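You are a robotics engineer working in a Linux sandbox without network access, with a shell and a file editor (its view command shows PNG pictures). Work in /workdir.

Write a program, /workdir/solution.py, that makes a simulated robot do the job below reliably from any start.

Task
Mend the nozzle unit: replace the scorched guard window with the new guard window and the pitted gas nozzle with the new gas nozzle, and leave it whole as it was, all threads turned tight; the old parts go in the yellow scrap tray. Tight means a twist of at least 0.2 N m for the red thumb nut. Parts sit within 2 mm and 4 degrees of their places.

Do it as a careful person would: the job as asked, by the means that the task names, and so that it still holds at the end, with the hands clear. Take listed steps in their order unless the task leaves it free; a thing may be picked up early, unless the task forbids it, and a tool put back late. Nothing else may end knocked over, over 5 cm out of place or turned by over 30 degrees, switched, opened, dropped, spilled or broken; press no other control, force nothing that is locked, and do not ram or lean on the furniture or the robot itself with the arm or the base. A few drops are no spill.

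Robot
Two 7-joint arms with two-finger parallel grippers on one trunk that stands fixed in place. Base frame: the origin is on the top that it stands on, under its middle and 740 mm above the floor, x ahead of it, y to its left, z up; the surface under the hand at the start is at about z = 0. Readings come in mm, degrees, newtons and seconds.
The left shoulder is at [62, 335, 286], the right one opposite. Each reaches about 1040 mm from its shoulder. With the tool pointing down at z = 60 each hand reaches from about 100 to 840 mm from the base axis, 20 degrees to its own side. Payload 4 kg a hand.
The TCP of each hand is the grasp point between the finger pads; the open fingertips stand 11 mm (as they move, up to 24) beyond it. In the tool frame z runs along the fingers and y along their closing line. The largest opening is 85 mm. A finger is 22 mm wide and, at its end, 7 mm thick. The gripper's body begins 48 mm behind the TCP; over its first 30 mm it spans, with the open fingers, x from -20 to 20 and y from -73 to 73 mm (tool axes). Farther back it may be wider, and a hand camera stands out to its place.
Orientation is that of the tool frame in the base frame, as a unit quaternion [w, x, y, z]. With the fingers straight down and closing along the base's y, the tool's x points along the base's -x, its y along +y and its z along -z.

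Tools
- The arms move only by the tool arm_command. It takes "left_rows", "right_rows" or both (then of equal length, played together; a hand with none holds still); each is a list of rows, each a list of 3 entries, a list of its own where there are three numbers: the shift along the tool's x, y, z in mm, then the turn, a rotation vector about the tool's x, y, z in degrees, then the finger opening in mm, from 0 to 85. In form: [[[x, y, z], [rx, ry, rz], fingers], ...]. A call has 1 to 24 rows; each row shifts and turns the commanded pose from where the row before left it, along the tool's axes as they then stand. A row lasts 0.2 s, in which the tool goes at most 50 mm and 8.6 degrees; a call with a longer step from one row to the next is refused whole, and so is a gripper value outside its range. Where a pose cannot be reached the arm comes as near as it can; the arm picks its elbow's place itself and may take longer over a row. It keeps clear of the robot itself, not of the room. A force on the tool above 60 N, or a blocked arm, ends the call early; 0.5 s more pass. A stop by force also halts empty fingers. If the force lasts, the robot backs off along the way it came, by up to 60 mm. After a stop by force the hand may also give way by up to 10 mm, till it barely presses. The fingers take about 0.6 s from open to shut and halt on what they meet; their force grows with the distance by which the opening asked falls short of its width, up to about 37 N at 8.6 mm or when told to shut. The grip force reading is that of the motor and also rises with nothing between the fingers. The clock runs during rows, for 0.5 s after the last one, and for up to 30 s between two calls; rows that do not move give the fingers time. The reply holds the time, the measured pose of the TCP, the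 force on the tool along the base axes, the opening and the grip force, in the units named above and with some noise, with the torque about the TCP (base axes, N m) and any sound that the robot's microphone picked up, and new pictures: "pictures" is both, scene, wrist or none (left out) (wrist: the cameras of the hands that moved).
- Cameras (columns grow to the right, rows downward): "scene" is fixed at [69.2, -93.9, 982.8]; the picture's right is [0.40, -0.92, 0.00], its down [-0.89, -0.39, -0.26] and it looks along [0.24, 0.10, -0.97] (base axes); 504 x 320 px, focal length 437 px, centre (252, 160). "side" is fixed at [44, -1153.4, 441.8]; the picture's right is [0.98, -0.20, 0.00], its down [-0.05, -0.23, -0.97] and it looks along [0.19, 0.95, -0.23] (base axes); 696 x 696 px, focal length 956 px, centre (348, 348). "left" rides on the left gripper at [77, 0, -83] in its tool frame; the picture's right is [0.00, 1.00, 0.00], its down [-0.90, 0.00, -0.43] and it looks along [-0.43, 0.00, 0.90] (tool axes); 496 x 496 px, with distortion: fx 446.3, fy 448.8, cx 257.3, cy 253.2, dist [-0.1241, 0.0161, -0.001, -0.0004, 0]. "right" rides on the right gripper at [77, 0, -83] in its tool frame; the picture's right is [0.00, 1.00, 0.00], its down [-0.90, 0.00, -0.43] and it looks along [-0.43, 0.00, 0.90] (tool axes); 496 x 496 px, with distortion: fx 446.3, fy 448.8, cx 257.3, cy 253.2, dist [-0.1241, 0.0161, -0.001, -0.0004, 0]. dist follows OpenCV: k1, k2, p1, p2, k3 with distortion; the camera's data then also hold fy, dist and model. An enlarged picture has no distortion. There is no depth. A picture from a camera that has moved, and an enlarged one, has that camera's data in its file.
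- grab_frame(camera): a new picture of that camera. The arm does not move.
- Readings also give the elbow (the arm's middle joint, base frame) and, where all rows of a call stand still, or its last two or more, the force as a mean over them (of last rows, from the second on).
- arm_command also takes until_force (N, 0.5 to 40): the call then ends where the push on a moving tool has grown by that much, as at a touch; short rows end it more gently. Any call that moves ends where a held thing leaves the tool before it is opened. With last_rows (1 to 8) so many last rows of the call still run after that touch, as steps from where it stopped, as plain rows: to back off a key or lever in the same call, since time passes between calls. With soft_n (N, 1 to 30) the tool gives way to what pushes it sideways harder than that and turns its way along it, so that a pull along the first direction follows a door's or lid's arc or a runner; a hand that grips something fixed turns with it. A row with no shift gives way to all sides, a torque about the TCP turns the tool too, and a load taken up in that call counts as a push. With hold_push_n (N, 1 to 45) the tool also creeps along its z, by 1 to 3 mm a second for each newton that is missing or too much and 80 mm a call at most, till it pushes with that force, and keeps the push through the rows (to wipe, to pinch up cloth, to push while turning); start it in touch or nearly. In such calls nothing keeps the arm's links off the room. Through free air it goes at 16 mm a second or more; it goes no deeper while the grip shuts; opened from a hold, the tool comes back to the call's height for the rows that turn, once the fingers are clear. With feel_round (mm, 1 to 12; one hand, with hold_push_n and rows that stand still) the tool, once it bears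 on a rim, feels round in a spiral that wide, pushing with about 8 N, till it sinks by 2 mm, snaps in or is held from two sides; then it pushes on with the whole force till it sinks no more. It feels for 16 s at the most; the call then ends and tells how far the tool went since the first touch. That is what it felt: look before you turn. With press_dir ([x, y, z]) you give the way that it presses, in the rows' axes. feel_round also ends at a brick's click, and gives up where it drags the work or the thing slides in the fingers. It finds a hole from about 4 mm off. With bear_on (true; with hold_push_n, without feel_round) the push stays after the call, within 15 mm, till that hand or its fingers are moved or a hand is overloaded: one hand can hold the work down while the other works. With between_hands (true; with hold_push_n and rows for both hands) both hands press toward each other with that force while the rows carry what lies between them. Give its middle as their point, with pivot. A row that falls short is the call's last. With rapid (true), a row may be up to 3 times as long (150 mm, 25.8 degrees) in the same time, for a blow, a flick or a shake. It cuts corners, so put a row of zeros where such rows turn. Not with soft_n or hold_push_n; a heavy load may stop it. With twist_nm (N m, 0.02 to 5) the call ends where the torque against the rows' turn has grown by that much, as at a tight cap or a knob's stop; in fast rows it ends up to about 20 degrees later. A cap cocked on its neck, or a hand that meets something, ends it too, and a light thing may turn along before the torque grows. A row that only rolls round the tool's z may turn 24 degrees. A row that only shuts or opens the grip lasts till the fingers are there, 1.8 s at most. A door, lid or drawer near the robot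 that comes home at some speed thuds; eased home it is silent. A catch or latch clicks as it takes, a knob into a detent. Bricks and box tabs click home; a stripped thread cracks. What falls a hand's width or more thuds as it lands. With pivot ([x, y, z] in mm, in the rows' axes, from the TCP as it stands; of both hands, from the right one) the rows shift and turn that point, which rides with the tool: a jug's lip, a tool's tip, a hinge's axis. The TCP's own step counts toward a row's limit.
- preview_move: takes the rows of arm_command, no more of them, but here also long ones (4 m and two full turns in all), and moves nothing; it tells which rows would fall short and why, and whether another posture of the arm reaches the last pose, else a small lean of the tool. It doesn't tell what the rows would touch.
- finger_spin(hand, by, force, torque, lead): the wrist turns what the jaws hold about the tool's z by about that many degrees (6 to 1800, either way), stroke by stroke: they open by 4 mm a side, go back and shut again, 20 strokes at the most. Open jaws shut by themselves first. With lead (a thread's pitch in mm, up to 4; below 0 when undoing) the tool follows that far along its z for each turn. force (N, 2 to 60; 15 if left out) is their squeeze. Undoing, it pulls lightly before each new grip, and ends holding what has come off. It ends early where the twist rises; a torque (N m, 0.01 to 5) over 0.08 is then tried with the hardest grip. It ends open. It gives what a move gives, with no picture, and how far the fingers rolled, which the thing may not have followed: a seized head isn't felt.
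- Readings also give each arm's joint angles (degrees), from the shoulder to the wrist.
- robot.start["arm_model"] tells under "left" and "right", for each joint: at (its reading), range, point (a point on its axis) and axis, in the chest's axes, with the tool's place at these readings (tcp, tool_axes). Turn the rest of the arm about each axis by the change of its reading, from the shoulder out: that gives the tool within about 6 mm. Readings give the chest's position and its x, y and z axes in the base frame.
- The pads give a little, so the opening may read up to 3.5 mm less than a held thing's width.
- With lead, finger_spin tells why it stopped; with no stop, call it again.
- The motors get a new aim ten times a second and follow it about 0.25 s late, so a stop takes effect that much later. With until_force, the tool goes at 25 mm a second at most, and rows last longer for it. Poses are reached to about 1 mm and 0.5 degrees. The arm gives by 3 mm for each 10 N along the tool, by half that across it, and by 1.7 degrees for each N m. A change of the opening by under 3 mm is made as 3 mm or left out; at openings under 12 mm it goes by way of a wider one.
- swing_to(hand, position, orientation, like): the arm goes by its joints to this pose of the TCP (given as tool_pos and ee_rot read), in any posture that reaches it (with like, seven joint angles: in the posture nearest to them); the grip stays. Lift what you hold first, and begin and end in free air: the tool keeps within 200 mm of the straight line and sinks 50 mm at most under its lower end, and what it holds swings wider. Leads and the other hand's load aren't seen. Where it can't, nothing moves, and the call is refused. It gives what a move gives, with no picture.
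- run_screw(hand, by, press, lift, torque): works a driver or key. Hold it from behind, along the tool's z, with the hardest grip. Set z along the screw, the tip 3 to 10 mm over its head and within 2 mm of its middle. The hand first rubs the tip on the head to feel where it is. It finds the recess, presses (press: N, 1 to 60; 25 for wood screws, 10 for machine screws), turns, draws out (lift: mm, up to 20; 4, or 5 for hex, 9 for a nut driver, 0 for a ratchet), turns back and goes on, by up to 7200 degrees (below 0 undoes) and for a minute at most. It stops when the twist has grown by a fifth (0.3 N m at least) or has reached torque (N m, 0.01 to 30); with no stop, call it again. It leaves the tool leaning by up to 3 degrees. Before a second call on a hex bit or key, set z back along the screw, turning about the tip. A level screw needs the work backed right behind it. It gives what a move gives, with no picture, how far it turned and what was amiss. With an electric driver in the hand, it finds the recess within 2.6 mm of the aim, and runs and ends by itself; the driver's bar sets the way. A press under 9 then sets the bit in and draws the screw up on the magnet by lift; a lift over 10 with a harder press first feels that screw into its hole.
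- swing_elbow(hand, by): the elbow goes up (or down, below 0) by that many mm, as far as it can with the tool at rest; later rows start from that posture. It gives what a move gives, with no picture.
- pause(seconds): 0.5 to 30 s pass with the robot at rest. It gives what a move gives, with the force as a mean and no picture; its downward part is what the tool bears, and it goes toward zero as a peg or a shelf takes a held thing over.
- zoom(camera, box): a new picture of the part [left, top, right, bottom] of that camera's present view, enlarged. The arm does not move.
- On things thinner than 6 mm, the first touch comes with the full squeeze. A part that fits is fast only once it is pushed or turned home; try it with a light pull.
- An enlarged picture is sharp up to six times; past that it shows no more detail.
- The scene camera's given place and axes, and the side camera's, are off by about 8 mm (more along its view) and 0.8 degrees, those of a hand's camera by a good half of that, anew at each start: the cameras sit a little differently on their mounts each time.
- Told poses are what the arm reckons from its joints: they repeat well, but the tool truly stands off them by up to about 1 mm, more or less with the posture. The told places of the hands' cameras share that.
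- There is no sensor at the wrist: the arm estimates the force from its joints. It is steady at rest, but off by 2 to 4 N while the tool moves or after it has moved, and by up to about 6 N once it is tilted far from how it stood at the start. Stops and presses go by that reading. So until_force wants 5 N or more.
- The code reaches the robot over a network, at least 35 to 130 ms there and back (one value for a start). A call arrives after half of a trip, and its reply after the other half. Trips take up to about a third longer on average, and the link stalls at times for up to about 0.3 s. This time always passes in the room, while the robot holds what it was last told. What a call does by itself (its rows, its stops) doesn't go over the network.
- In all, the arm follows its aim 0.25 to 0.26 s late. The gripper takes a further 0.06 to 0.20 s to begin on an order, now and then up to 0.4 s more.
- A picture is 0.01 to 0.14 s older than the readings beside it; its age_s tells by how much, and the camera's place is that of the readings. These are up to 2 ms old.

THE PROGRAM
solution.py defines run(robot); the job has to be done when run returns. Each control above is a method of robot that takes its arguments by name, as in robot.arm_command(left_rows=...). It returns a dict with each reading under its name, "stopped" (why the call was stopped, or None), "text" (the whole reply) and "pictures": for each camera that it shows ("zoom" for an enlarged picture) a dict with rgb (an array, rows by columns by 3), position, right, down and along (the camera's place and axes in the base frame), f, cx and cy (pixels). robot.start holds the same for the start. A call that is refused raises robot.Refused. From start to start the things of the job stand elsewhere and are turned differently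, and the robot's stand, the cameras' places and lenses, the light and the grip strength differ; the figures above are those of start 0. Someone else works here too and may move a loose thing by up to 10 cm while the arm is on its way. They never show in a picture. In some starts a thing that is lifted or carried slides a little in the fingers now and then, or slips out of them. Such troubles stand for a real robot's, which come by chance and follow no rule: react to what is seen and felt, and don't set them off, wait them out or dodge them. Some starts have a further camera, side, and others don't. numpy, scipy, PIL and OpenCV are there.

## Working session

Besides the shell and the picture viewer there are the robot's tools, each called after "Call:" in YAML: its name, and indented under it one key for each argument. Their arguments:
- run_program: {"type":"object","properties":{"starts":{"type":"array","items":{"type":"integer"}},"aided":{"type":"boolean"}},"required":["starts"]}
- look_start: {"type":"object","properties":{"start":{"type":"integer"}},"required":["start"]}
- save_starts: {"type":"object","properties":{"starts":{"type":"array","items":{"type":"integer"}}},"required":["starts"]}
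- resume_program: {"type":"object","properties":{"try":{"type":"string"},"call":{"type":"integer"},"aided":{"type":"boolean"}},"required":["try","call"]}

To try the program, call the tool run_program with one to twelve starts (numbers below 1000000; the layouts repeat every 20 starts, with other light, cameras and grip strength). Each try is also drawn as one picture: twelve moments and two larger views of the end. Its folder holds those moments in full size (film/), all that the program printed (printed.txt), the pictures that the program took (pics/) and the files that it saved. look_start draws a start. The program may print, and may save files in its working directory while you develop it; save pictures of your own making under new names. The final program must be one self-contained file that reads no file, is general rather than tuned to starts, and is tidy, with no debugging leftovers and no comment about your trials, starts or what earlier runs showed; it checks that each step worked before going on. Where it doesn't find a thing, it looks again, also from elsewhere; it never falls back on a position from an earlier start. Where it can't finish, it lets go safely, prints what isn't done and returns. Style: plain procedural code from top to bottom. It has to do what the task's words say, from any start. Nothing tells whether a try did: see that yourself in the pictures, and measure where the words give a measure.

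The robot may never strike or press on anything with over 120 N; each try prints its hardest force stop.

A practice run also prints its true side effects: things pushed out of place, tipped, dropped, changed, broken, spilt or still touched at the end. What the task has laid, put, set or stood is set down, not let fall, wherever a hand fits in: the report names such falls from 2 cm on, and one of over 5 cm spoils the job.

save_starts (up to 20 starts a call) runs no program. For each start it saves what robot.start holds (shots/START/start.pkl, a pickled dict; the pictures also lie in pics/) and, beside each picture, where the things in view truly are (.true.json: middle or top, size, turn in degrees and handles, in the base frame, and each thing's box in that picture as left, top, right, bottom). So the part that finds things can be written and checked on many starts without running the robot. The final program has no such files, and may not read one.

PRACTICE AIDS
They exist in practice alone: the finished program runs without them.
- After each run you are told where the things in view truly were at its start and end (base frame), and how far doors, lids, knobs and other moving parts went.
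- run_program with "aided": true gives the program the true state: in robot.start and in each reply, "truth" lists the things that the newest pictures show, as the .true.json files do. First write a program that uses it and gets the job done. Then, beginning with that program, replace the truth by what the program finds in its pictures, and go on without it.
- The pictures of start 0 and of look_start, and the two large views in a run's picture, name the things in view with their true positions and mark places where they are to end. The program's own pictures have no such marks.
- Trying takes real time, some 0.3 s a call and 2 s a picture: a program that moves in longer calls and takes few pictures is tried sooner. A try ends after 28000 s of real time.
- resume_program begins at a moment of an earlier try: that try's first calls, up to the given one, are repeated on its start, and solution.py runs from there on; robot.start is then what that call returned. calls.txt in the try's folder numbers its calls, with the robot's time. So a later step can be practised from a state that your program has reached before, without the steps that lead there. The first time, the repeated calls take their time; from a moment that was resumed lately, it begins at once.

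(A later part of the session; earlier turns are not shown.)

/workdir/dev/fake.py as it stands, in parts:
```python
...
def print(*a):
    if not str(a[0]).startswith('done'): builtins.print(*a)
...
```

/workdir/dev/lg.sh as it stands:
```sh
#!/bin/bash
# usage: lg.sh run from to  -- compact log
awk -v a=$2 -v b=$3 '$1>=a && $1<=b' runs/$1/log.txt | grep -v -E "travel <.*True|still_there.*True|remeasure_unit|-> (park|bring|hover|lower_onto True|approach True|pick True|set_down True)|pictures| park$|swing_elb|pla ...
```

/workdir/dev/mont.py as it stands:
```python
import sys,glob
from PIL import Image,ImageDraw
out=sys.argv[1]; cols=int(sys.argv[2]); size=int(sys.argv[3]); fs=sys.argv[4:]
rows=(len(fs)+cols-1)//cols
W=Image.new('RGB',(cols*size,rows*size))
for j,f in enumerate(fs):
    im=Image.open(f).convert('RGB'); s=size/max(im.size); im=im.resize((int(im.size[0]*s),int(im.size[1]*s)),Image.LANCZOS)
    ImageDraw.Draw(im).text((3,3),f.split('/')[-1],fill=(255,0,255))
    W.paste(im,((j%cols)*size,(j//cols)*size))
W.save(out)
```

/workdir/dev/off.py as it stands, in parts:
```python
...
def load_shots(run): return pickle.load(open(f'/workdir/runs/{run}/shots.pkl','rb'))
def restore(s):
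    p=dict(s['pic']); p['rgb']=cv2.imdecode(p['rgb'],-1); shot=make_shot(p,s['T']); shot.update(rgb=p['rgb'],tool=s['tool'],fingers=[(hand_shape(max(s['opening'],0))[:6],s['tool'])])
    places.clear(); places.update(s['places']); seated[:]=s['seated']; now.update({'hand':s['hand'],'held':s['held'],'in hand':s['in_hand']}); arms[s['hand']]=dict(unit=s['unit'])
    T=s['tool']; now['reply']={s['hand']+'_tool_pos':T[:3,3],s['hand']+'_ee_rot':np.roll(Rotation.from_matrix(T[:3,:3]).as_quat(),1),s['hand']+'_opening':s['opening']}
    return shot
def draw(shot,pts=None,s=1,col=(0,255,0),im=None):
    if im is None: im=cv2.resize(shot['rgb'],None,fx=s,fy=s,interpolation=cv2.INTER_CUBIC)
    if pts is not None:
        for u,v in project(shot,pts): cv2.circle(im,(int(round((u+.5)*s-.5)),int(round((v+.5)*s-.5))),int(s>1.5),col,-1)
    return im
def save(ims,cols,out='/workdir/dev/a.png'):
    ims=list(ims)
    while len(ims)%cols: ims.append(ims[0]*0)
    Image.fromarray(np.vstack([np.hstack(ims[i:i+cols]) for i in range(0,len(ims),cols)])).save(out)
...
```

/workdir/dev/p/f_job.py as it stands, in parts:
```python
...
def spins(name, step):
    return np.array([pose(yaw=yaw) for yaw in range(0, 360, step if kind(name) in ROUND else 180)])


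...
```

```bash
cd /workdir; dev/lg.sh 010_start5 10 24 420; echo ======4; dev/lg.sh 010_start4 160 178 420 | grep -v measure
```

```text
10 * grab_frame
10 spot_unit shot (400,0) -> <293.9 18.7 -3.8|90.4 0.3 0.2> 
10 measure shot leaflet -> (<521.9 131.8 132.5|-91.1 0.0 63.0>,1.57) raw 0.74 
10 measure shot leaflet -> (<568.7 138.4 132.5|-72.2 0.0 63.0>,1.37) raw 0.56 
10 measure shot leaflet -> (<523.9 240.5 132.5|-91.0 -0.0 63.0>,1.30) raw 0.61 
10 measure shot leaflet -> (<480.2 100.9 132.5|115.9 0.0 63.0>,1.38) raw 0.59 
10 spot shot leaflet -> True <521.9 131.8 132.5|-91.1 0.0 63.0> 
10 calibrate left <293.9 18.7 0.0|90.4 0.0 0.0>
12 * preview left hand would fall short: row 12, 13 (row 12: joint 1 at its end (1 is at the shoulder); short by 28.0 mm and 5.0 degrees; another posture of the arm reaches the last pose)
12 travel <273.8 13.3 225.0|-165.0 0.0> -> False 
13 * preview left hand would fall short: row 12, 13 (row 12: joint 1 at its end (1 is at the shoulder); short by 39.0 mm and 3.0 degrees; another posture of the arm reaches the last pose)
13 travel <304.3 0.7 225.0|-60.0 0.0> -> False 
15 * L 22 <307.6 38.0 224.6|60.1 -0.1> o 85.2 F [ 0.5 -0.5 1.6] Tz 0.16 j7 -148 el 300,337,631 
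16 spot_unit shot [293.9 18.7] -> <280.5 31.1 8.4|89.6 -0.3 0.5> 
16 -> calibrate False <-0.2 33.0 108.4|-90.0 25.5 0.1><293.9 18.7 0.0|90.4 0.0 0.0> 
16 calibrate left <293.9 18.7 0.0|90.4 0.0 0.0>
17 * preview left hand would fall short: row 4, 5, 6, 7, 8, 9, 10, 11, 12, 13, 14, 15, 16, 17 (row 4: joint 1 at its end (1 is at the shoulder); short by 3.0 mm and 4.0 degrees; another posture of the arm reaches the last pose)
17 travel <273.8 13.3 225.0|-165.0 0.0> -> False 
18 * preview left hand would fall short: row 3, 4, 5, 6, 7, 8, 9, 10 (row 3: joint 1 at its end (1 is at the shoulder); short by 5.0 mm and 16.0 degrees; another posture of the arm reaches the last pose)
18 travel <304.3 0.7 225.0|-60.0 0.0> -> False 
20 * L 3 <304.7 36.9 224.8|60.0 0.1> o 85.2 F [ 1.2 -0.7 0.9] Tz -0.03 j7 -150 el 308,338,626 
21 spot_unit shot [293.9 18.7] -> <280.5 31.0 8.8|89.6 -0.3 0.5> 
21 -> calibrate False <-0.2 33.0 108.4|-90.0 25.5 0.1><293.9 18.7 0.0|90.4 0.0 0.0> 
21 PRINT stopped: the left hands camera gives no clear view of the unit
21 PRINT not done: first nut to aside, second nut to aside, retainer to aside, old nozzle to tray, block to aside, old window to tray, new window to unit, block to unit, new nozzle to unit, retainer to unit, first nut to unit, second nut to unit
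23 * L 22 <161.4 652.9 381.4|2.3 -0.2> o 85.2 F [ 1.3 -0.4 0.2] Tz -0.02 j7 10 el -119,598,557 
======4
161 * R 10 {uf: 9} <329.8 -12.2 119.7|120.3 15.0> o 44.5 F [ 0.1 0. -0.3] Tz 0.09 j7 23 el 310,-200,599 
163 * R 1 <329.9 -12.3 120.2|120.3 15.0> o 25.5 F [ 0.2 -0.2 0.2] Tz 0.07 j7 23 el 310,-201,599 
163 take old nozzle <7.3 4.2 34.6|30.0 15.0> -> None <7.4 4.3 34.2|30.0 15.0> 
164 * R 2 <329.8 -12.4 134.6|120.4 15.0> o 25.2 F [-1.1 -1.1 1.6] Tz -0.17 j7 25 el 305,-206,605 
164 set_down old nozzle tray
164 hover old nozzle tray
166 * R 12 <288.4 -245.4 133.1|86.3 15.0> o 25.2 F [ 2.5 -1.7 -0.8] Tz -0.03 j7 17 el 213,-346,677 
167 lower_onto <287.2 -253.5 4.0|56.4 -0.0 -0.0>
168 * R 17 {uf: 9} <288.3 -245.0 50.4|86.4 14.9> o 25.2 F [ 0.5 -1.3 1.3] Tz 0.23 j7 -2 el 295,-300,634 TOUCH17
168 -> lower_onto False 
169 * R 2 <287.2 -244.8 90.1|86.4 14.9> o 25.2 F [ 1.5 0.2 -1.6] Tz -0.10 j7 8 el 257,-325,658 
169 -> set_down False 
169 set_down old nozzle tray
169 hover old nozzle tray
171 * R 5 <306.7 -312.5 134.4|67.3 15.1> o 25.2 F [ 2.4 -0.2 -0.1] Tz -0.12 j7 19 el 198,-372,681 
172 lower_onto <302.5 -320.5 4.0|37.3 -0.0 0.0>
173 * R 18 {uf: 9} <306.3 -312.8 50.3|67.5 15.3> o 25.2 F [2.2 0.4 7.1] Tz 0.05 j7 1 el 291,-355,637 
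173 -> lower_onto False 
174 * R 2 <306.1 -313.2 88.7|67.4 15.0> o 25.2 F [ 2.8 -1.7 -2.1] Tz -0.14 j7 10 el 248,-369,660 
174 -> set_down False 
174 set_down old nozzle aside
174 hover old nozzle aside
176 * R 16 <210.6 -35.7 59.6|89.9 14.8> o 25.2 F [0.3 0.5 0.4] Tz 0.05 j7 -14 el 282,-151,596 
177 lower_onto <209.7 -44.4 0.0|60.0 0.0 0.0>
178 * R 4 {uf: 9} <209.8 -35.3 46.2|89.9 15.3> o 25.2 F [ 1.5 -0.9 4.6] Tz -0.09 j7 -16 el 284,-140,587 
178 -> lower_onto False 
```

```bash
cd /workdir && echo ======6; n=$(grep "bring new window" runs/010_start6/log.txt | head -1 | awk '{print $1}');  dev/lg.sh 010_start6 $n $((n+14)) 330 | cut -c1-330 | head -40; echo ======7; n=$(grep "bring new window" runs/010_start7/log.txt | head -1 | awk '{print $1}');  dev/lg.sh 010_start7 $n $((n+14)) 330 | head -40; grep -h "STOP" runs/010_start7/log.txt | grep -v "changed by as much" | cut -c1-400
```

```text
======6
209 measure shot old window -> (<315.7 -320.7 4.0|-114.1 0.0 -0.0>,1.97) ERR [-0.3 0.3 -0. ] yaw 0.0 tilt 0 raw 0.97 
209 bring new window unit
209 pick new window unit 0
209 approach new window left <-7.5 2.7 28.6|-20.0 -15.0>
211 * R 13 <164.0 -653.5 378.8|-2.4 -0.2> o 56.4 F [ 1. 1.4 -0.8] Tz 0.00 j7 62 el 22,-373,703 
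213 * L 1 <165.5 653.0 379.1|2.4 0.2> o 56.4 F [ 0.5 -0.3 0.7] Tz -0.03 j7 74 el 83,349,706 
215 * L 24 <713.7 411.6 184.8|-13.9 -10.7> o 56.4 F [ 0.4 -0.2 -0.8] Tz -0.01 j7 40 el 376,307,563 
216 * L 10 <803.9 83.3 95.3|-19.8 -15.1> o 56.4 F [ 0.8 -0.3 1.3] Tz -0.06 j7 11 el 421,170,430 
217 measure shot new window -> (None,0) raw 0.04 
217 measure shot new window -> (None,0) raw 0.21 
217 measure shot new window -> (None,0) raw 0.12 
217 measure shot new window -> (None,0) raw 0.06 
217 measure shot new window -> (None,0) raw 0.03 
217 spot shot new window -> False <811.5 81.4 -0.0|0.0 -0.0 0.0>ERR [555.5 47.4 -0. ] yaw 0.0 tilt 0 
217 spot shot new window -> False <811.5 81.4 -0.0|0.0 -0.0 0.0>ERR [555.5 47.4 -0. ] yaw 0.0 tilt 0 
218 * L 2 <804.3 83.0 144.8|-19.7 -15.1> o 56.4 F [ 2.6 0.1 -0.9] Tz -0.05 j7 8 el 422,180,440 
218 find new window
218 look_over (811.53,81.44,0) 240
218 -> look_over None 
220 * L 24 <380.8 669.6 319.6|-4.2 -4.5> o 56.4 F [ 1.3 -0.6 -0.6] Tz -0.03 j7 68 el 210,397,673 
221 * L 10 <165.4 653.8 379.7|1.9 0.0> o 56.4 F [ 1.6 0.4 -0.3] Tz 0.04 j7 74 el 84,351,705 
223 * grab_frame
223 measure shot new window -> (<864.1 504.7 0.0|-0.0 -0.0 -0.0>,1.48) ERR [608.1 470.7 0. ] yaw 0.0 tilt 0 raw 0.63 
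223 measure shot new window -> (<816.9 81.5 0.0|-0.0 0.0 0.0>,1.49) ERR [560.9 47.5 0. ] yaw 0.0 tilt 0 raw 0.58 
223 measure shot new window -> (<832.3 162.4 -0.0|0.0 -0.0 0.0>,1.50) ERR [576.3 128.4 -0. ] yaw 0.0 tilt 0 raw 0.51 
223 measure shot new window -> (<790.5 505.2 -0.0|0.0 -0.0 0.0>,1.50) ERR [534.5 471.2 -0. ] yaw 0.0 tilt 0 raw 0.60 
223 spot shot new window -> True <864.1 504.7 0.0|-0.0 -0.0 -0.0>ERR [608.1 470.7 0. ] yaw 0.0 tilt 0 
223 -> find None 
223 still_there shot new window -> False 
223 -> approach False 
223 -> pick False 
223 pick new window unit 1
223 approach new window left <-14.8 -2.6 25.7|10.0 -30.0>
======7
212 measure shot old window -> (<270.8 -305.6 4.0|122.5 -0.0 -0.0>,1.86) ERR [ 0.8 -0.6 -0. ] yaw 0.0 tilt 0 raw 0.86 
212 bring new window unit
212 pick new window unit 0
212 approach new window right <-0.0 0.0 27.7|20.0 0.0>
214 * L 24 <578.1 252.5 225.1|-31.4 0.4> o 56.4 F [ 2.8 -0.9 1.2] Tz 0.18 j7 26 el 284,285,639 
215 * L 24 <163.9 651.1 380.1|2.3 -0.1> o 56.4 F [ 2. -0.1 1.9] Tz 0.07 j7 72 el 73,351,706 
217 * R 1 <165.9 -653.7 380.4|-1.8 0.1> o 56.4 F [ 0.5 -0.9 -0.6] Tz -0.04 j7 69 el 59,-358,706 
219 * R 24 <663.2 -223.3 137.7|17.1 0.1> o 56.4 F [-0.7 -0.4 -0.5] Tz -0.16 j7 -3 el 387,-331,551 
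220 * R 4 <664.5 -100.1 93.3|20.4 -0.0> o 56.4 F [-0.4 -1.6 1.1] Tz -0.17 j7 -9 el 410,-254,506 
221 measure shot new window -> (None,0) raw 0.05 
221 measure shot new window -> (None,0) raw 0.06 
221 measure shot new window -> (None,0) raw 0.17 
221 measure shot new window -> (None,0) raw 0.19 
221 measure shot new window -> (None,0) raw 0.11 
221 spot shot new window -> False <666.1 -101.1 -0.0|0.0 0.0 -0.0>ERR [475.1 22.9 -0. ] yaw 0.0 tilt 0 
221 spot shot new window -> False <666.1 -101.1 -0.0|0.0 0.0 -0.0>ERR [475.1 22.9 -0. ] yaw 0.0 tilt 0 
222 * R 2 <664.3 -99.8 143.8|20.4 -0.1> o 56.4 F [ 0.1 -1. -0.5] Tz -0.10 j7 -8 el 399,-255,524 
222 find new window
222 look_over (666.05,-101.09,0) 240
224 * R 15 <640.4 -56.7 239.0|119.9 0.5> o 56.4 F [ 0.3 0.1 -1.3] Tz -0.16 j7 82 el 393,-250,531 
225 -> look_over shot 
225 back_in_seat shot new window -> False 
225 measure shot new window -> (None,0) raw 0.12 
225 measure shot new window -> (None,0) raw 0.19 
225 measure shot new window -> (None,0) raw 0.21 
225 measure shot new window -> (None,0) raw 0.18 
225 spot shot new window -> False <666.1 -101.1 -0.0|0.0 0.0 -0.0>ERR [475.1 22.9 -0. ] yaw 0.0 tilt 0 
225 spot shot new window -> False <666.1 -101.1 -0.0|0.0 0.0 -0.0>ERR [475.1 22.9 -0. ] yaw 0.0 tilt 0 
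```

```bash
cd /workdir && python3 dev/mont.py dev/a.png 3 504 $(for s in 4 5 6 7 9 16; do ls runs/010_start$s/pics/*scene.png | sed -n 2p; done) && python3 - <<'E'
from PIL import Image
im=Image.open('/workdir/dev/a.png'); o=Image.new('RGB',(1512,640)); o.paste(im.crop((0,0,1512,320)),(0,0)); o.paste(im.crop((0,504,1512,824)),(0,320)); o.save('/workdir/dev/a.png')
E
grep -h "measure shot new window" runs/010_start{6,7,9}/log.txt | awk '$1<45' | sed -E 's/ +/ /g' | cut -c1-150; grep -h "spot shot new" runs/010_start9/log.txt | cut -c1-170; dev/lg.sh 010_start16 160 190 250 | grep -v "measure shot" | head -50
```

```text
 34 63.0 measure shot new window -> (<811.5 81.4 -0.0|0.0 -0.0 0.0>,1.54) ERR [555.5 47.4 -0. ] yaw 0.0 tilt 0 raw 0.60 cpu 0.0
 34 63.0 measure shot new window -> (<830.7 160.6 0.0|0.0 -0.0 0.0>,1.49) ERR [574.7 126.6 0. ] yaw 0.0 tilt 0 raw 0.53 cpu 0.0
 34 63.0 measure shot new window -> (<780.0 -478.6 -0.0|-0.0 0.0 -0.0>,1.35) ERR [ 524. -512.6 -0. ] yaw 0.0 tilt 0 raw 0.51 cpu 0.0
 34 63.0 measure shot new window -> (<839.8 163.2 -0.0|0.0 -0.0 0.0>,1.56) ERR [583.8 129.2 -0. ] yaw 0.0 tilt 0 raw 0.56 cpu 0.0
 34 66.6 measure shot new window -> (<666.1 -101.1 -0.0|0.0 0.0 -0.0>,1.49) ERR [475.1 22.9 -0. ] yaw 0.0 tilt 0 raw 0.69 cpu 0.0
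 34 66.6 measure shot new window -> (<668.1 125.2 0.0|-0.0 0.0 0.0>,1.33) ERR [477.1 249.2 0. ] yaw 0.0 tilt 0 raw 0.48 cpu 0.0
 34 66.6 measure shot new window -> (<669.9 247.6 0.0|0.0 0.0 0.0>,1.50) ERR [478.9 371.6 0. ] yaw 0.0 tilt 0 raw 0.50 cpu 0.0
 34 66.6 measure shot new window -> (<667.4 85.8 -0.0|0.0 -0.0 -0.0>,1.10) ERR [476.4 209.8 -0. ] yaw 0.0 tilt 0 raw 0.48 cpu 0.0
 33 63.5 measure shot new window -> (None,0) raw 0.45 cpu 0.0
 33 63.5 measure shot new window -> (<769.1 -23.7 0.0|-0.0 0.0 -0.0>,1.39) ERR [ 383.1 -131.7 0. ] yaw 0.0 tilt 0 raw 0.49 cpu 0.0
 33 63.5 measure shot new window -> (<772.3 82.7 0.0|0.0 0.0 -0.0>,0.89) ERR [386.3 -25.3 0. ] yaw 0.0 tilt 0 raw 0.45 cpu 0.0
 33 63.5 measure shot new window -> (<772.4 53.4 0.0|0.0 0.0 0.0>,0.88) ERR [386.4 -54.6 0. ] yaw 0.0 tilt 0 raw 0.46 cpu 0.0
 33   63.5   spot shot new window ->  True <769.1 -23.7 0.0|-0.0 0.0 -0.0>ERR [ 383.1 -131.7    0. ] yaw 0.0 tilt 0 cpu 0.5
 33   63.5   spot shot new nozzle ->  True <205.2 130.2 0.0|0.0 -0.0 -0.0>ERR [-1.8 -2.8  0. ] yaw 0.0 tilt 0 cpu 0.1
222  407.6         spot shot new window ->  False <769.1 -23.7 0.0|-0.0 0.0 -0.0>ERR [ 383.1 -131.7    0. ] yaw 0.0 tilt 0 cpu 0.2
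222  407.6         spot shot new window ->  False <769.1 -23.7 0.0|-0.0 0.0 -0.0>ERR [ 383.1 -131.7    0. ] yaw 0.0 tilt 0 cpu 0.0
228  417.9           spot shot new window ->  True <1036.7 459.3 0.0|-0.0 0.0 -0.0>ERR [650.7 351.3   0. ] yaw 0.0 tilt 0 cpu 1.0
160 bring old nozzle tray
160 pick old nozzle tray 0
160 approach old nozzle left <8.4 -0.0 34.6|180.0 -15.0>
161 * L 1 <109.5 -145.0 73.0|-90.4 -0.3> o 45.0 F [ 1. 0.5 -0.1] Tz 0.27 j7 4 el 102,70,614 
163 * L 7 <234.2 -111.6 201.9|-89.5 -15.1> o 44.3 F [ 1.7 -0.2 1.1] Tz 0.07 j7 28 el 141,209,681 
165 * L 2 <234.4 -111.8 166.0|-90.0 -15.1> o 45.0 F [ 1.5 -0.6 0.8] Tz 0.08 j7 30 el 151,190,672 
167 * L 10 {uf: 9} <234.9 -111.1 120.5|-90.0 -15.1> o 44.3 F [1.7 0.1 1.1] Tz 0.10 j7 31 el 169,164,657 
169 * L 1 <235.2 -111.0 120.7|-90.0 -14.6> o 26.0 F [ 0.5 -0.5 2.2] Tz 0.13 j7 31 el 168,163,657 
169 take old nozzle <8.4 -0.0 34.6|180.0 -15.0> -> None <9.5 -0.0 34.6|180.0 -15.0> 
170 * L 2 <234.8 -111.6 135.7|-90.1 -14.7> o 23.2 F [2.2 1.4 0.7] Tz -0.01 j7 30 el 162,171,662 
170 set_down old nozzle tray
170 hover old nozzle tray
172 * L 13 <233.1 -217.8 150.8|-83.6 -14.6> o 0.0 F [ 0. -0.4 1.9] Tz -0.10 j7 15 el 150,106,631 STOP stopped in row 6 (left hand): the held thing left the tool; the commanded pose is now the measured one heard: thud
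173 * L 1 <233.2 -218.1 181.0|-83.6 -14.8> o 0.0 F [ 1.2 -0.2 1.1] Tz 0.13 j7 15 el 146,119,640 
173 travel <202.9 -373.5 134.6|-74.9 -15.0> -> False 
173 PRINT the old nozzle slipped out of the fingers
174 * L 1 <233.2 -218.2 181.2|-83.6 -14.8> o 44.3 F [ 1.4 -0.4 1.3] Tz 0.19 j7 15 el 146,120,640 
174 find old nozzle
174 look_over (234.14,-227.46,0) 240
176 * L 5 <234.2 -279.3 239.4|-90.2 0.0> o 44.3 F [1.8 0.6 1. ] Tz -0.17 j7 16 el 156,25,560 
177 -> look_over shot 
177 back_in_seat shot old nozzle -> False 
177 spot shot old nozzle -> True <199.7 -247.2 -0.0|0.0 0.0 0.0>ERR [ 4.7 -2.2 11. ] yaw 0.0 tilt 102 
177 -> find None 
177 -> set_down False 
177 pick old nozzle tray 1
177 approach old nozzle right <12.1 -10.1 31.6|-40.0 30.0>
179 * L 24 <528.8 381.1 322.1|-39.3 0.3> o 44.3 F [ 0.6 -0.7 2.2] Tz -0.03 j7 51 el 223,326,674 
180 * L 19 <164.7 655.0 378.0|2.1 -0.3> o 44.3 F [ 1.6 -1.5 1.8] Tz 0.17 j7 74 el 78,353,706 
182 * R 1 <165.4 -653.7 379.3|-1.8 -0.1> o 44.3 F [ 2.6 1. -0.8] Tz -0.15 j7 62 el 19,-376,702 
184 * R 17 <210.7 -257.4 112.6|-39.9 30.2> o 44.3 F [ 0.1 2.6 -1.5] Tz 0.18 j7 -52 el 217,-492,641 
185 spot shot old nozzle -> False <199.7 -247.2 -0.0|0.0 0.0 0.0>ERR [ 4.7 -2.2 11. ] yaw 0.0 tilt 102 
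185 spot shot old nozzle -> False <199.7 -247.2 -0.0|0.0 0.0 0.0>ERR [ 4.7 -2.2 11. ] yaw 0.0 tilt 102 
186 * R 2 <211.5 -257.3 162.1|-39.8 29.8> o 44.3 F [-0.3 0.8 -2.4] Tz -0.20 j7 -48 el 160,-471,669 
186 find old nozzle
186 look_over (199.70,-247.16,0) 240
188 * R 6 <236.0 -284.4 240.6|-45.2 -0.0> o 44.3 F [ 0.7 1.8 -2. ] Tz 0.09 j7 -18 el -29,-154,658 
189 -> look_over shot 
189 back_in_seat shot old nozzle -> False 
189 spot shot old nozzle -> False <199.7 -247.2 -0.0|0.0 0.0 0.0>ERR [ 4.7 -2.2 11. ] yaw 0.0 tilt 102 
189 spot shot old nozzle -> False <199.7 -247.2 -0.0|0.0 0.0 0.0>ERR [ 4.7 -2.2 11. ] yaw 0.0 tilt 102 
```

View /workdir/dev/a.png

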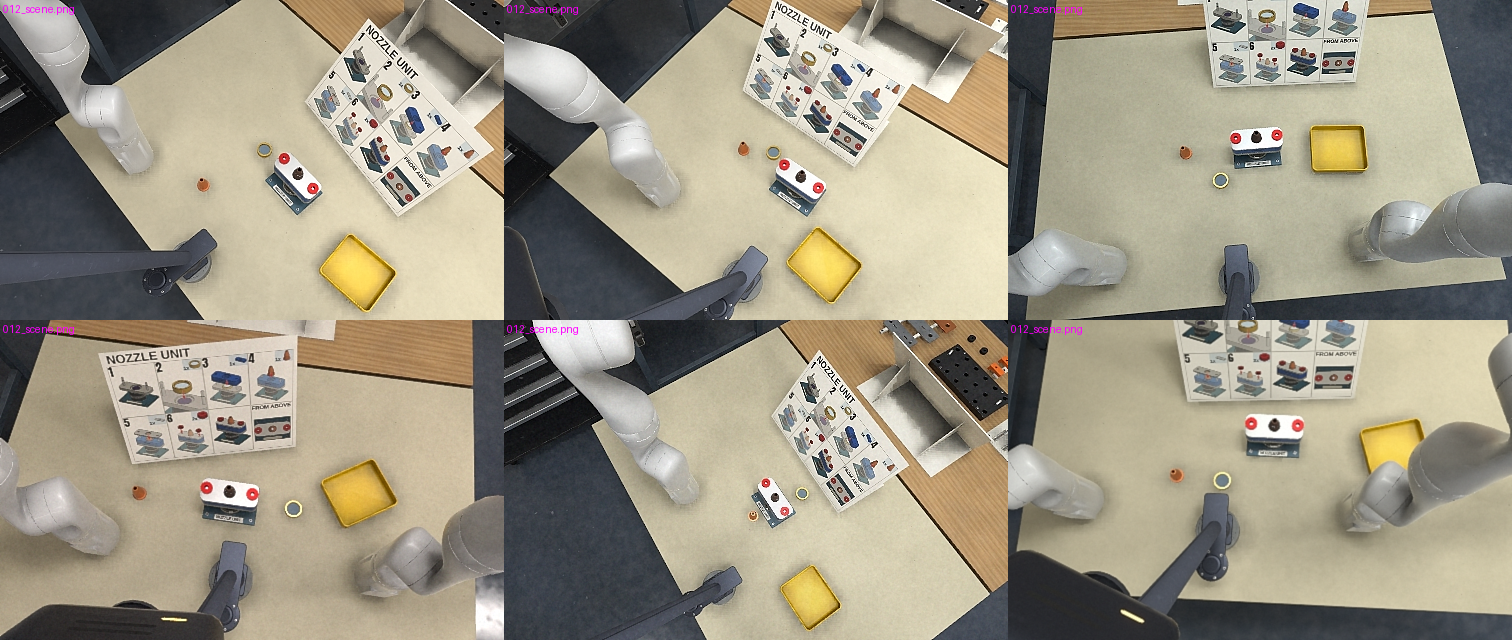

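```bash
cd /workdir && dev/lg.sh 010_start4 163 180 200 | grep -E "measure(_held)? shot( old|  *->| ->)"; dev/lg.sh 010_start8 338 352 230 | grep -v "measure shot.*None"; python3 - <<'E'
import pickle,numpy as np
np.set_printoptions(precision=0,suppress=True,linewidth=200)
for i in range(20):
    st=pickle.load(open(f'/workdir/shots/{i}/start.pkl','rb'))
    print(i,np.array(st['left_joint angles']),np.array(st['left_tool_pos']),np.array(st['right_joint angles']),np.array(st['right_tool_pos']))
for h in('left','right'):
    m=st['arm_model'][h]; print(h,m['range'],m['at']); print(np.array(m['point']).tolist()); print(np.round(m['axis'],2).tolist(), m['tcp'], m['tool_axes'])
E
dev/lg.sh 010_start5 0 9 200;  grep -h swing_elb runs/010_start5/log.txt | cut -c1-200
cat > dev/t7.py <<'E'
exec(open('/workdir/dev/off.py').read())
ims=[]
for run,ns in (('010_start4',(162,167,172)),('010_start16',(168,177,185))):
    for s in load_shots(run):
        if s['n'] in ns: ims.append(draw(restore(s)))
save(ims,3)
E
python3 dev/t7.py
```

```text
167 measure shot old nozzle -> (None,0) raw 0.33 
167 measure_held shot -> False <7.4 4.3 34.2|30.0 15.0> 
172 measure shot old nozzle -> (None,0) raw 0.37 
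172 measure_held shot -> False <7.4 4.3 34.2|30.0 15.0> 
177 measure shot old nozzle -> (None,0) raw 0.32 
177 measure_held shot -> False <7.4 4.3 34.2|30.0 15.0> 
338 * R 3 {uf: 9} <260.7 204.9 21.2|60.0 -0.1> o 68.7 F [1.4 1.4 1.2] Tz 0.04 j7 -38 el 303,-59,497 
339 measure shot retainer -> (<260.4 205.3 0.0|-120.0 -0.0 0.0>,1.88) ERR [0.4 0.3 0. ] yaw -0.0 tilt 0 raw 0.91 
340 * R 1 <260.4 205.0 21.7|60.0 0.1> o 54.1 F [0.8 0.1 4.6] Tz 0.17 j7 -38 el 302,-58,497 
340 take retainer <-0.0 -0.0 21.4|180.0 0.0> -> None <0.3 -0.0 21.7|180.0 0.0> 
341 * R 2 <260.7 205.5 37.0|60.0 0.1> o 54.1 F [-0.2 1.1 -1.3] Tz 0.08 j7 -37 el 300,-63,505 
341 insert retainer
341 line_up retainer
341 hover retainer unit
343 * R 14 <260.8 205.3 43.6|60.0 0.1> o 0.0 F [ 0.9 1.2 -0.3] Tz 0.04 j7 -37 el 299,-65,509 STOP stopped in row 1 (right hand): the held thing left the tool; the commanded pose is now the measured one 
344 * R 1 <261.2 205.2 73.4|60.0 0.1> o 0.0 F [1.1 2.1 0.1] Tz 0.08 j7 -36 el 294,-73,524 
344 travel <334.7 -20.1 167.7|90.4 0.0> -> False 
344 PRINT the retainer slipped out of the fingers
345 * R 1 <260.9 205.5 73.6|60.0 0.1> o 68.0 F [1.1 2.1 0.2] Tz 0.08 j7 -36 el 294,-73,524 
345 find retainer
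345 look_over (261.30,205.41,0) 240
347 * R 14 <305.1 180.3 240.4|-30.0 -0.2> o 68.0 F [ 0.1 1.6 -0.3] Tz -0.03 j7 -106 el 233,-121,607 
348 -> look_over shot 
348 back_in_seat shot retainer -> False 
348 measure shot retainer -> (<260.7 204.9 -0.0|-119.5 -0.0 0.0>,1.95) ERR [-0.3 -0.1 -0. ] yaw 0.5 tilt 0 raw 0.97 
348 spot shot retainer -> True <260.7 204.9 -0.0|-119.5 -0.0 0.0>ERR [-0.3 -0.1 -0. ] yaw 0.5 tilt 0 
348 -> find None 
348 -> line_up None 
348 -> insert False 
348 pick retainer unit 1
348 approach retainer right <-0.0 -0.0 21.4|180.0 0.0>
349 * R 1 <305.1 180.3 240.3|-29.9 -0.2> o 68.0 F [ 0.1 1.6 -0.3] Tz -0.03 j7 -106 el 233,-121,607 
351 * R 14 <260.6 204.3 86.7|60.5 0.1> o 68.0 F [0.5 1.3 0.7] Tz 0.10 j7 -34 el 292,-78,531 
352 measure shot retainer -> (<261.1 205.0 -0.0|-119.5 -0.0 0.0>,1.97) ERR [ 0.1 0. -0. ] yaw 0.5 tilt 0 raw 0.97 
0 [ 20.   2. -10.  85.   0.  94. 149.] [337. 166. 418.] [ -8.  20. -45.  88.  14.  78. 141.] [ 432. -158.  312.]
1 [-43.  27. -75.  84.  26.  88. 149.] [456. 296. 348.] [ 17.   9. -23.  85.   4.  86. 140.] [ 360. -108.  373.]
2 [  1.  23. -42.  83.  15.  80. 137.] [443. 121. 312.] [-21.  19. -60.  85.  16.  86. 142.] [ 421. -186.  353.]
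3 [-17.  21. -60.  82.  18.  88. 139.] [428. 168. 360.] [ -2.  19. -40.  81.  12.  84. 143.] [ 436. -146.  348.]
4 [ -2.  10. -26.  87.   4.  84. 156.] [411. 207. 359.] [-37.  24. -84.  84.  24.  93. 136.] [ 406. -215.  380.]
5 [106. -23.  69.  96.  22.  92. 143.] [358. 288. 381.] [ 25.  12. -17.  84.   4.  84. 137.] [367. -80. 355.]
6 [ 24.  22. -15.  62.   6.  96. 143.] [453.  77. 401.] [-47.  33. -85.  86.  32.  90. 143.] [ 450. -304.  340.]
7 [ 24.  -2.  -3.  93.  -0.  88. 152.] [327. 187. 386.] [ 14.   3. -19.  84.   1.  93. 147.] [ 342. -156.  414.]
8 [ 14.   3. -19.  86.   1.  91. 148.] [343. 157. 404.] [ -8.  18. -44.  86.  13.  81. 143.] [ 430. -162.  328.]
9 [  30.   21.   67.   90.  -19.   82. -142.] [448. 448. 324.] [ 46.  20.  -0.  66.   0.  94. 134.] [376.  -3. 395.]
10 [ -3.   9. -25.  90.   4.  82. 158.] [407. 214. 347.] [ 16.   9. -24.  87.   4.  85. 140.] [ 359. -115.  364.]
11 [ 12.   5. -23.  88.   2.  88. 145.] [348. 143. 384.] [ -1.  19. -38.  80.  12.  85. 143.] [ 437. -144.  351.]
12 [-10.  19. -49.  82.  14.  86. 142.] [430. 163. 356.] [ 14.   8. -25.  84.   3.  89. 141.] [ 356. -122.  387.]
13 [ 17.   2. -14.  85.   0.  93. 149.] [338. 166. 416.] [ 11.   8. -28.  88.   4.  85. 141.] [ 356. -122.  366.]
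14 [ 34.   8.  -2.  79.   0.  93. 144.] [359. 110. 409.] [ 15.   3. -17.  85.   1.  92. 148.] [ 342. -156.  409.]
15 [ 28.  -1.   0.  87.   0.  94. 152.] [328. 184. 418.] [  9.  22. -31.  81.  12.  80. 140.] [ 447. -108.  312.]
16 [ 38.  50. -11.  33.   9.  97. 136.] [537. -84. 289.] [   0.    6.   32.   88.   -4.   86. -148.] [ 380. -496.  373.]
17 [ -1.  18. -35.  87.  11.  78. 144.] [434. 153. 312.] [-13.  18. -50.  87.  14.  81. 143.] [ 426. -173.  327.]
18 [128. -32.  77.  95.  31.  92. 128.] [390. 244. 353.] [ 23.   6. -12.  80.   1.  94. 145.] [ 353. -129.  416.]
19 [ 24.  13. -21.  78.   5.  90. 136.] [369.  74. 388.] [116. -30.  70.  97.  28.  94. 133.] [ 367. -276.  369.]
left [[-175.0, 175.0], [-126.0, 126.0], [-175.0, 175.0], [2.0, 145.0], [-175.0, 175.0], [-117.0, 117.0], [-175.0, 175.0]] [23.91, 13.09, -20.63, 77.61, 4.58, 90.12, 135.94]
[[60.0, 330.0, -128.3], [62.2, 334.9, 0.0], [108.3, 321.4, 205.0], [147.4, 297.6, 410.4], [292.8, 148.1, 411.3], [368.9, 74.3, 411.5], [368.7, 74.2, 244.1]]
[[0.0, 0.0, -1.0], [0.41, 0.91, 0.0], [0.21, -0.09, 0.97], [0.69, 0.72, -0.08], [0.72, -0.7, 0.0], [0.7, 0.72, 0.0], [0.0, 0.0, -1.0]] [368.7, 74.2, 102.0] [[-1.0, -0.0002, 0.0], [-0.0002, 1.0, 0.0001], [0.0, 0.0001, -1.0]]
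right [[-175.0, 175.0], [-126.0, 126.0], [-175.0, 175.0], [2.0, 145.0], [-175.0, 175.0], [-117.0, 117.0], [-175.0, 175.0]] [115.85, -29.89, 69.49, 96.75, 27.89, 94.15, 132.91]
[[60.0, -330.0, -128.3], [64.8, -327.7, 0.0], [116.3, -419.2, 182.4], [157.8, -509.9, 367.8], [295.2, -354.1, 385.7], [367.1, -276.7, 393.3], [366.9, -276.6, 225.8]]
[[0.0, 0.0, 1.0], [-0.9, -0.44, 0.0], [-0.22, 0.45, -0.87], [-0.67, 0.58, 0.47], [-0.68, -0.73, -0.07], [-0.73, 0.68, 0.0], [0.0, 0.0, 1.0]] [366.7, -276.7, 83.8] [[-1.0, 0.0011, 0.0008], [0.0011, 1.0, -0.0003], [-0.0008, -0.0003, -1.0]]
0 survey
2 * L 24 <183.1 645.5 380.4|-5.7 -0.1> o 85.2 F [1.1 0.5 1.1] Tz 0.01 j7 65 el 17,380,702 
3 * L 2 <165.6 653.0 380.5|1.8 0.3> o 85.2 F [ 1.2 -0.3 0.7] Tz 0.01 j7 62 el 20,375,703 
6 * R 24 <190.3 -645.9 379.7|5.4 -0.0> o 85.2 F [ 0.2 -1.3 0.4] Tz 0.01 j7 76 el 81,-352,706 
7 * R 2 <164.8 -652.5 380.1|-1.9 0.0> o 85.2 F [-0.1 -0.9 1.2] Tz 0.01 j7 73 el 77,-351,706 
  4    7.3     * L swing_elb 0 {'by': 300} <165.5 653.1 380.5|1.8 0.3 -179.9> o 85.2 F [ 0.9 -0.4  0.5] Tz 0.01 j7 62 el 20,375,702  
  8   14.6     * R swing_elb 0 {'by': 300} <165.2 -652.5 380.0|-1.9 0.1 180.0> o 85.2 F [-0.1 -0.5  0.9] Tz 0.01 j7 73 el 77,-351,706  
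  9   15.5     * R swing_elb 0 {'by': 300} <165.2 -652.4 380.0|-1.9 0.1 180.0> o 85.2 F [-0.1 -0.7  1. ] Tz 0.01 j7 73 el 77,-351,706  
 11   17.7       * R swing_elb 0 {'by': 300} <165.2 -652.4 380.0|-1.9 0.1 180.0> o 85.2 F [ 0.  -0.6  1. ] Tz 0.01 j7 73 el 77,-351,706  
 24   36.1   * L swing_elb 0 {'by': 300} <162.0 652.1 381.4|2.3 -0.0 -179.8> o 85.2 F [ 0.3 -0.8  0.6] Tz 0.05 j7 63 el 25,369,704  
```

View /workdir/dev/a.png

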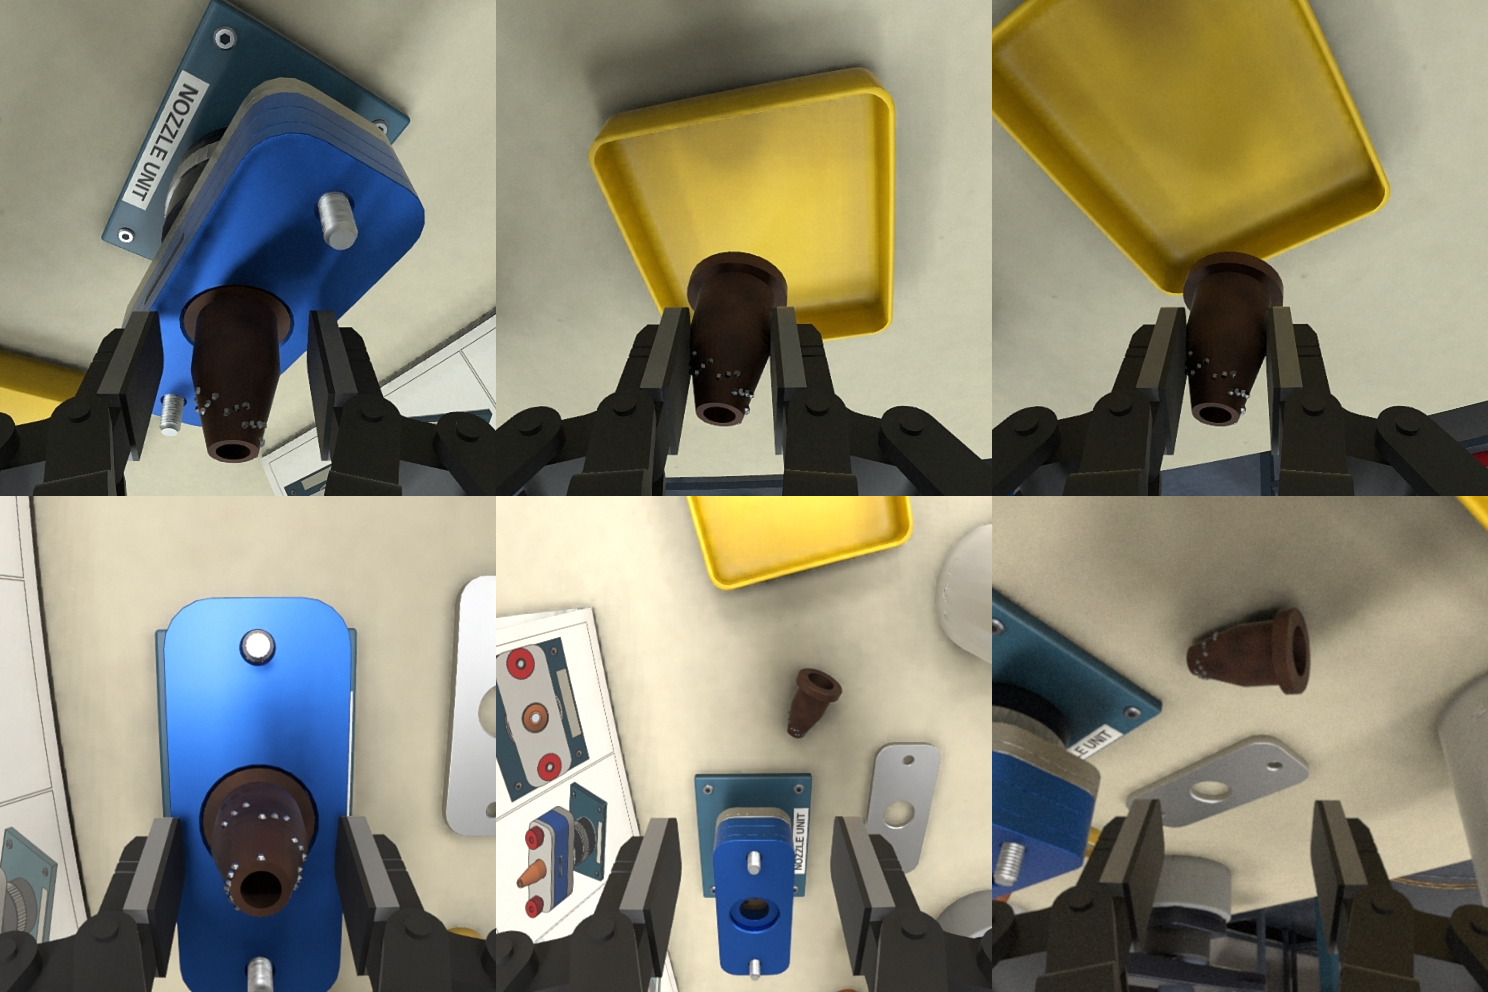

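```bash
cd /workdir && cat > dev/ev.py <<'E'
import sys,re,glob,numpy as np
for d in sorted(glob.glob(f'/workdir/runs/{sys.argv[1]}_start*'),key=lambda d:int(d.split('start')[1])):
    L=open(d+'/log.txt').read().split('\n'); ev=[]; el=[]; name=''; spins=[]
    for l in L:
        w=l.split()
        if len(w)<3: continue
        if w[2]=='bring': name=''.join(x[:3] for x in w[3:5])
        m=re.search(r'el (-?\d+),(-?\d+),(-?\d+)',l)
        if m: el.append(int(m[3]))
        t=None
        if re.search(r'-> (approach|insert|set_down|screw_on|calibrate|lower_onto|lift_off) False',l): t=w[3][:5]+'F'
        if 'feel_round' in l: t='feel'
        if '* preview' in l: t='short'
        if w[2]=='find': t='find'
        if 'swing_to' in l: t='swing'
        if 'PRINT' in l and 'done' not in l: t='"'+' '.join(w[3:9])+'"'
        if 'measure_held' in l and 'False' in l: t='heldF'
        if 'back_in_seat' in l and 'False' in l: t='seatF'
        if 'STOP' in l and not re.search('changed by as much|twist at the wrist|felt|feel',l): t='STOP:'+l.split('STOP')[1].split(':',1)[-1][:40]
        if 'heard' in l: t=(t or '')+'+'+l.split('heard:')[1][:8]
        if 'finger_sp' in l:
            m=re.search(r'rolled: (-?[\d.]+)',l); spins.append((m[1][:-2] if m else '?')+('T' if 'twist at' in l else '-'))
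        if t: ev.append(f'{w[0]}:{name}:{t}')
    print(d.split('_')[-1],'el',min(el),'spin',','.join(spins),'|',' '.join(ev)[:int(sys.argv[2]) if len(sys.argv)>2 else 420])
E
python3 dev/ev.py 010 260
```

```text
start4 el 436 spin  | 167:oldnoz:heldF 168:oldnoz:lowerF 169:oldnoz:set_dF 172:oldnoz:heldF 173:oldnoz:lowerF 174:oldnoz:set_dF 177:oldnoz:heldF 178:oldnoz:lowerF 179:oldnoz:set_dF 182:oldnoz:heldF 183:oldnoz:lowerF 184:oldnoz:set_dF 187:oldnoz:heldF 188:oldnoz:lowerF 189:oldnoz:se
start5 el 557 spin  | 12::short 13::short 16::calibF 17::short 18::short 21::calibF 21::"stopped: the left hand's camera gives"
start6 el 412 spin  | 218:newwin:find 223:newwin:approF 229:newwin:find 234:newwin:approF 240:newwin:find 245:newwin:approF 251:newwin:find 256:newwin:approF 262:newwin:find 267:newwin:approF 273:newwin:find 278:newwin:approF 284:newwin:find 289:newwin:approF 295:newwin:find 300:ne
start7 el 438 spin  | 222:newwin:find 225:newwin:seatF 230:newwin:approF 235:newwin:find 239:newwin:approF 244:newwin:find 248:newwin:approF 253:newwin:find 257:newwin:approF 262:newwin:find 266:newwin:approF 271:newwin:find 275:newwin:approF 280:newwin:find 284:newwin:approF 289:n
start8 el 416 spin 1T,2T | 168:oldnoz:heldF 169:oldnoz:lowerF 170:oldnoz:set_dF 173:oldnoz:heldF 174:oldnoz:lowerF 175:oldnoz:set_dF 178:oldnoz:heldF 179:oldnoz:lowerF 180:oldnoz:set_dF 183:oldnoz:heldF 184:oldnoz:lowerF 185:oldnoz:set_dF 188:oldnoz:heldF 189:oldnoz:lowerF 190:oldnoz:se
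start9 el 451 spin  | 223:newwin:find 228:newwin:approF 228:newwin:"stopped: neither hand has room to"
start10 el 450 spin 22T,211T | 242:blouni:feel
start11 el 447 spin 300-,22T,12T | 
start12 el 435 spin 2T,1T | 173:oldnoz:heldF 174:oldnoz:lowerF 175:oldnoz:set_dF 178:oldnoz:heldF 179:oldnoz:lowerF 180:oldnoz:set_dF 185:oldnoz:lowerF 186:oldnoz:set_dF 191:oldnoz:lowerF 192:oldnoz:set_dF 197:oldnoz:lowerF 198:oldnoz:set_dF 203:oldnoz:lowerF 204:oldnoz:set_dF
start13 el 454 spin 1T,1T | 
start14 el 438 spin 232T,2T | 
start16 el 468 spin  | 172:oldnoz:STOP: the held thing left the tool; the comma+ thud 173:oldnoz:"the old nozzle slipped out of" 174:oldnoz:find 177:oldnoz:seatF 177:oldnoz:set_dF 186:oldnoz:find 189:oldnoz:seatF 193:oldnoz:approF 200:oldnoz:find 203:oldnoz:seatF 203:oldnoz:approF 2
```

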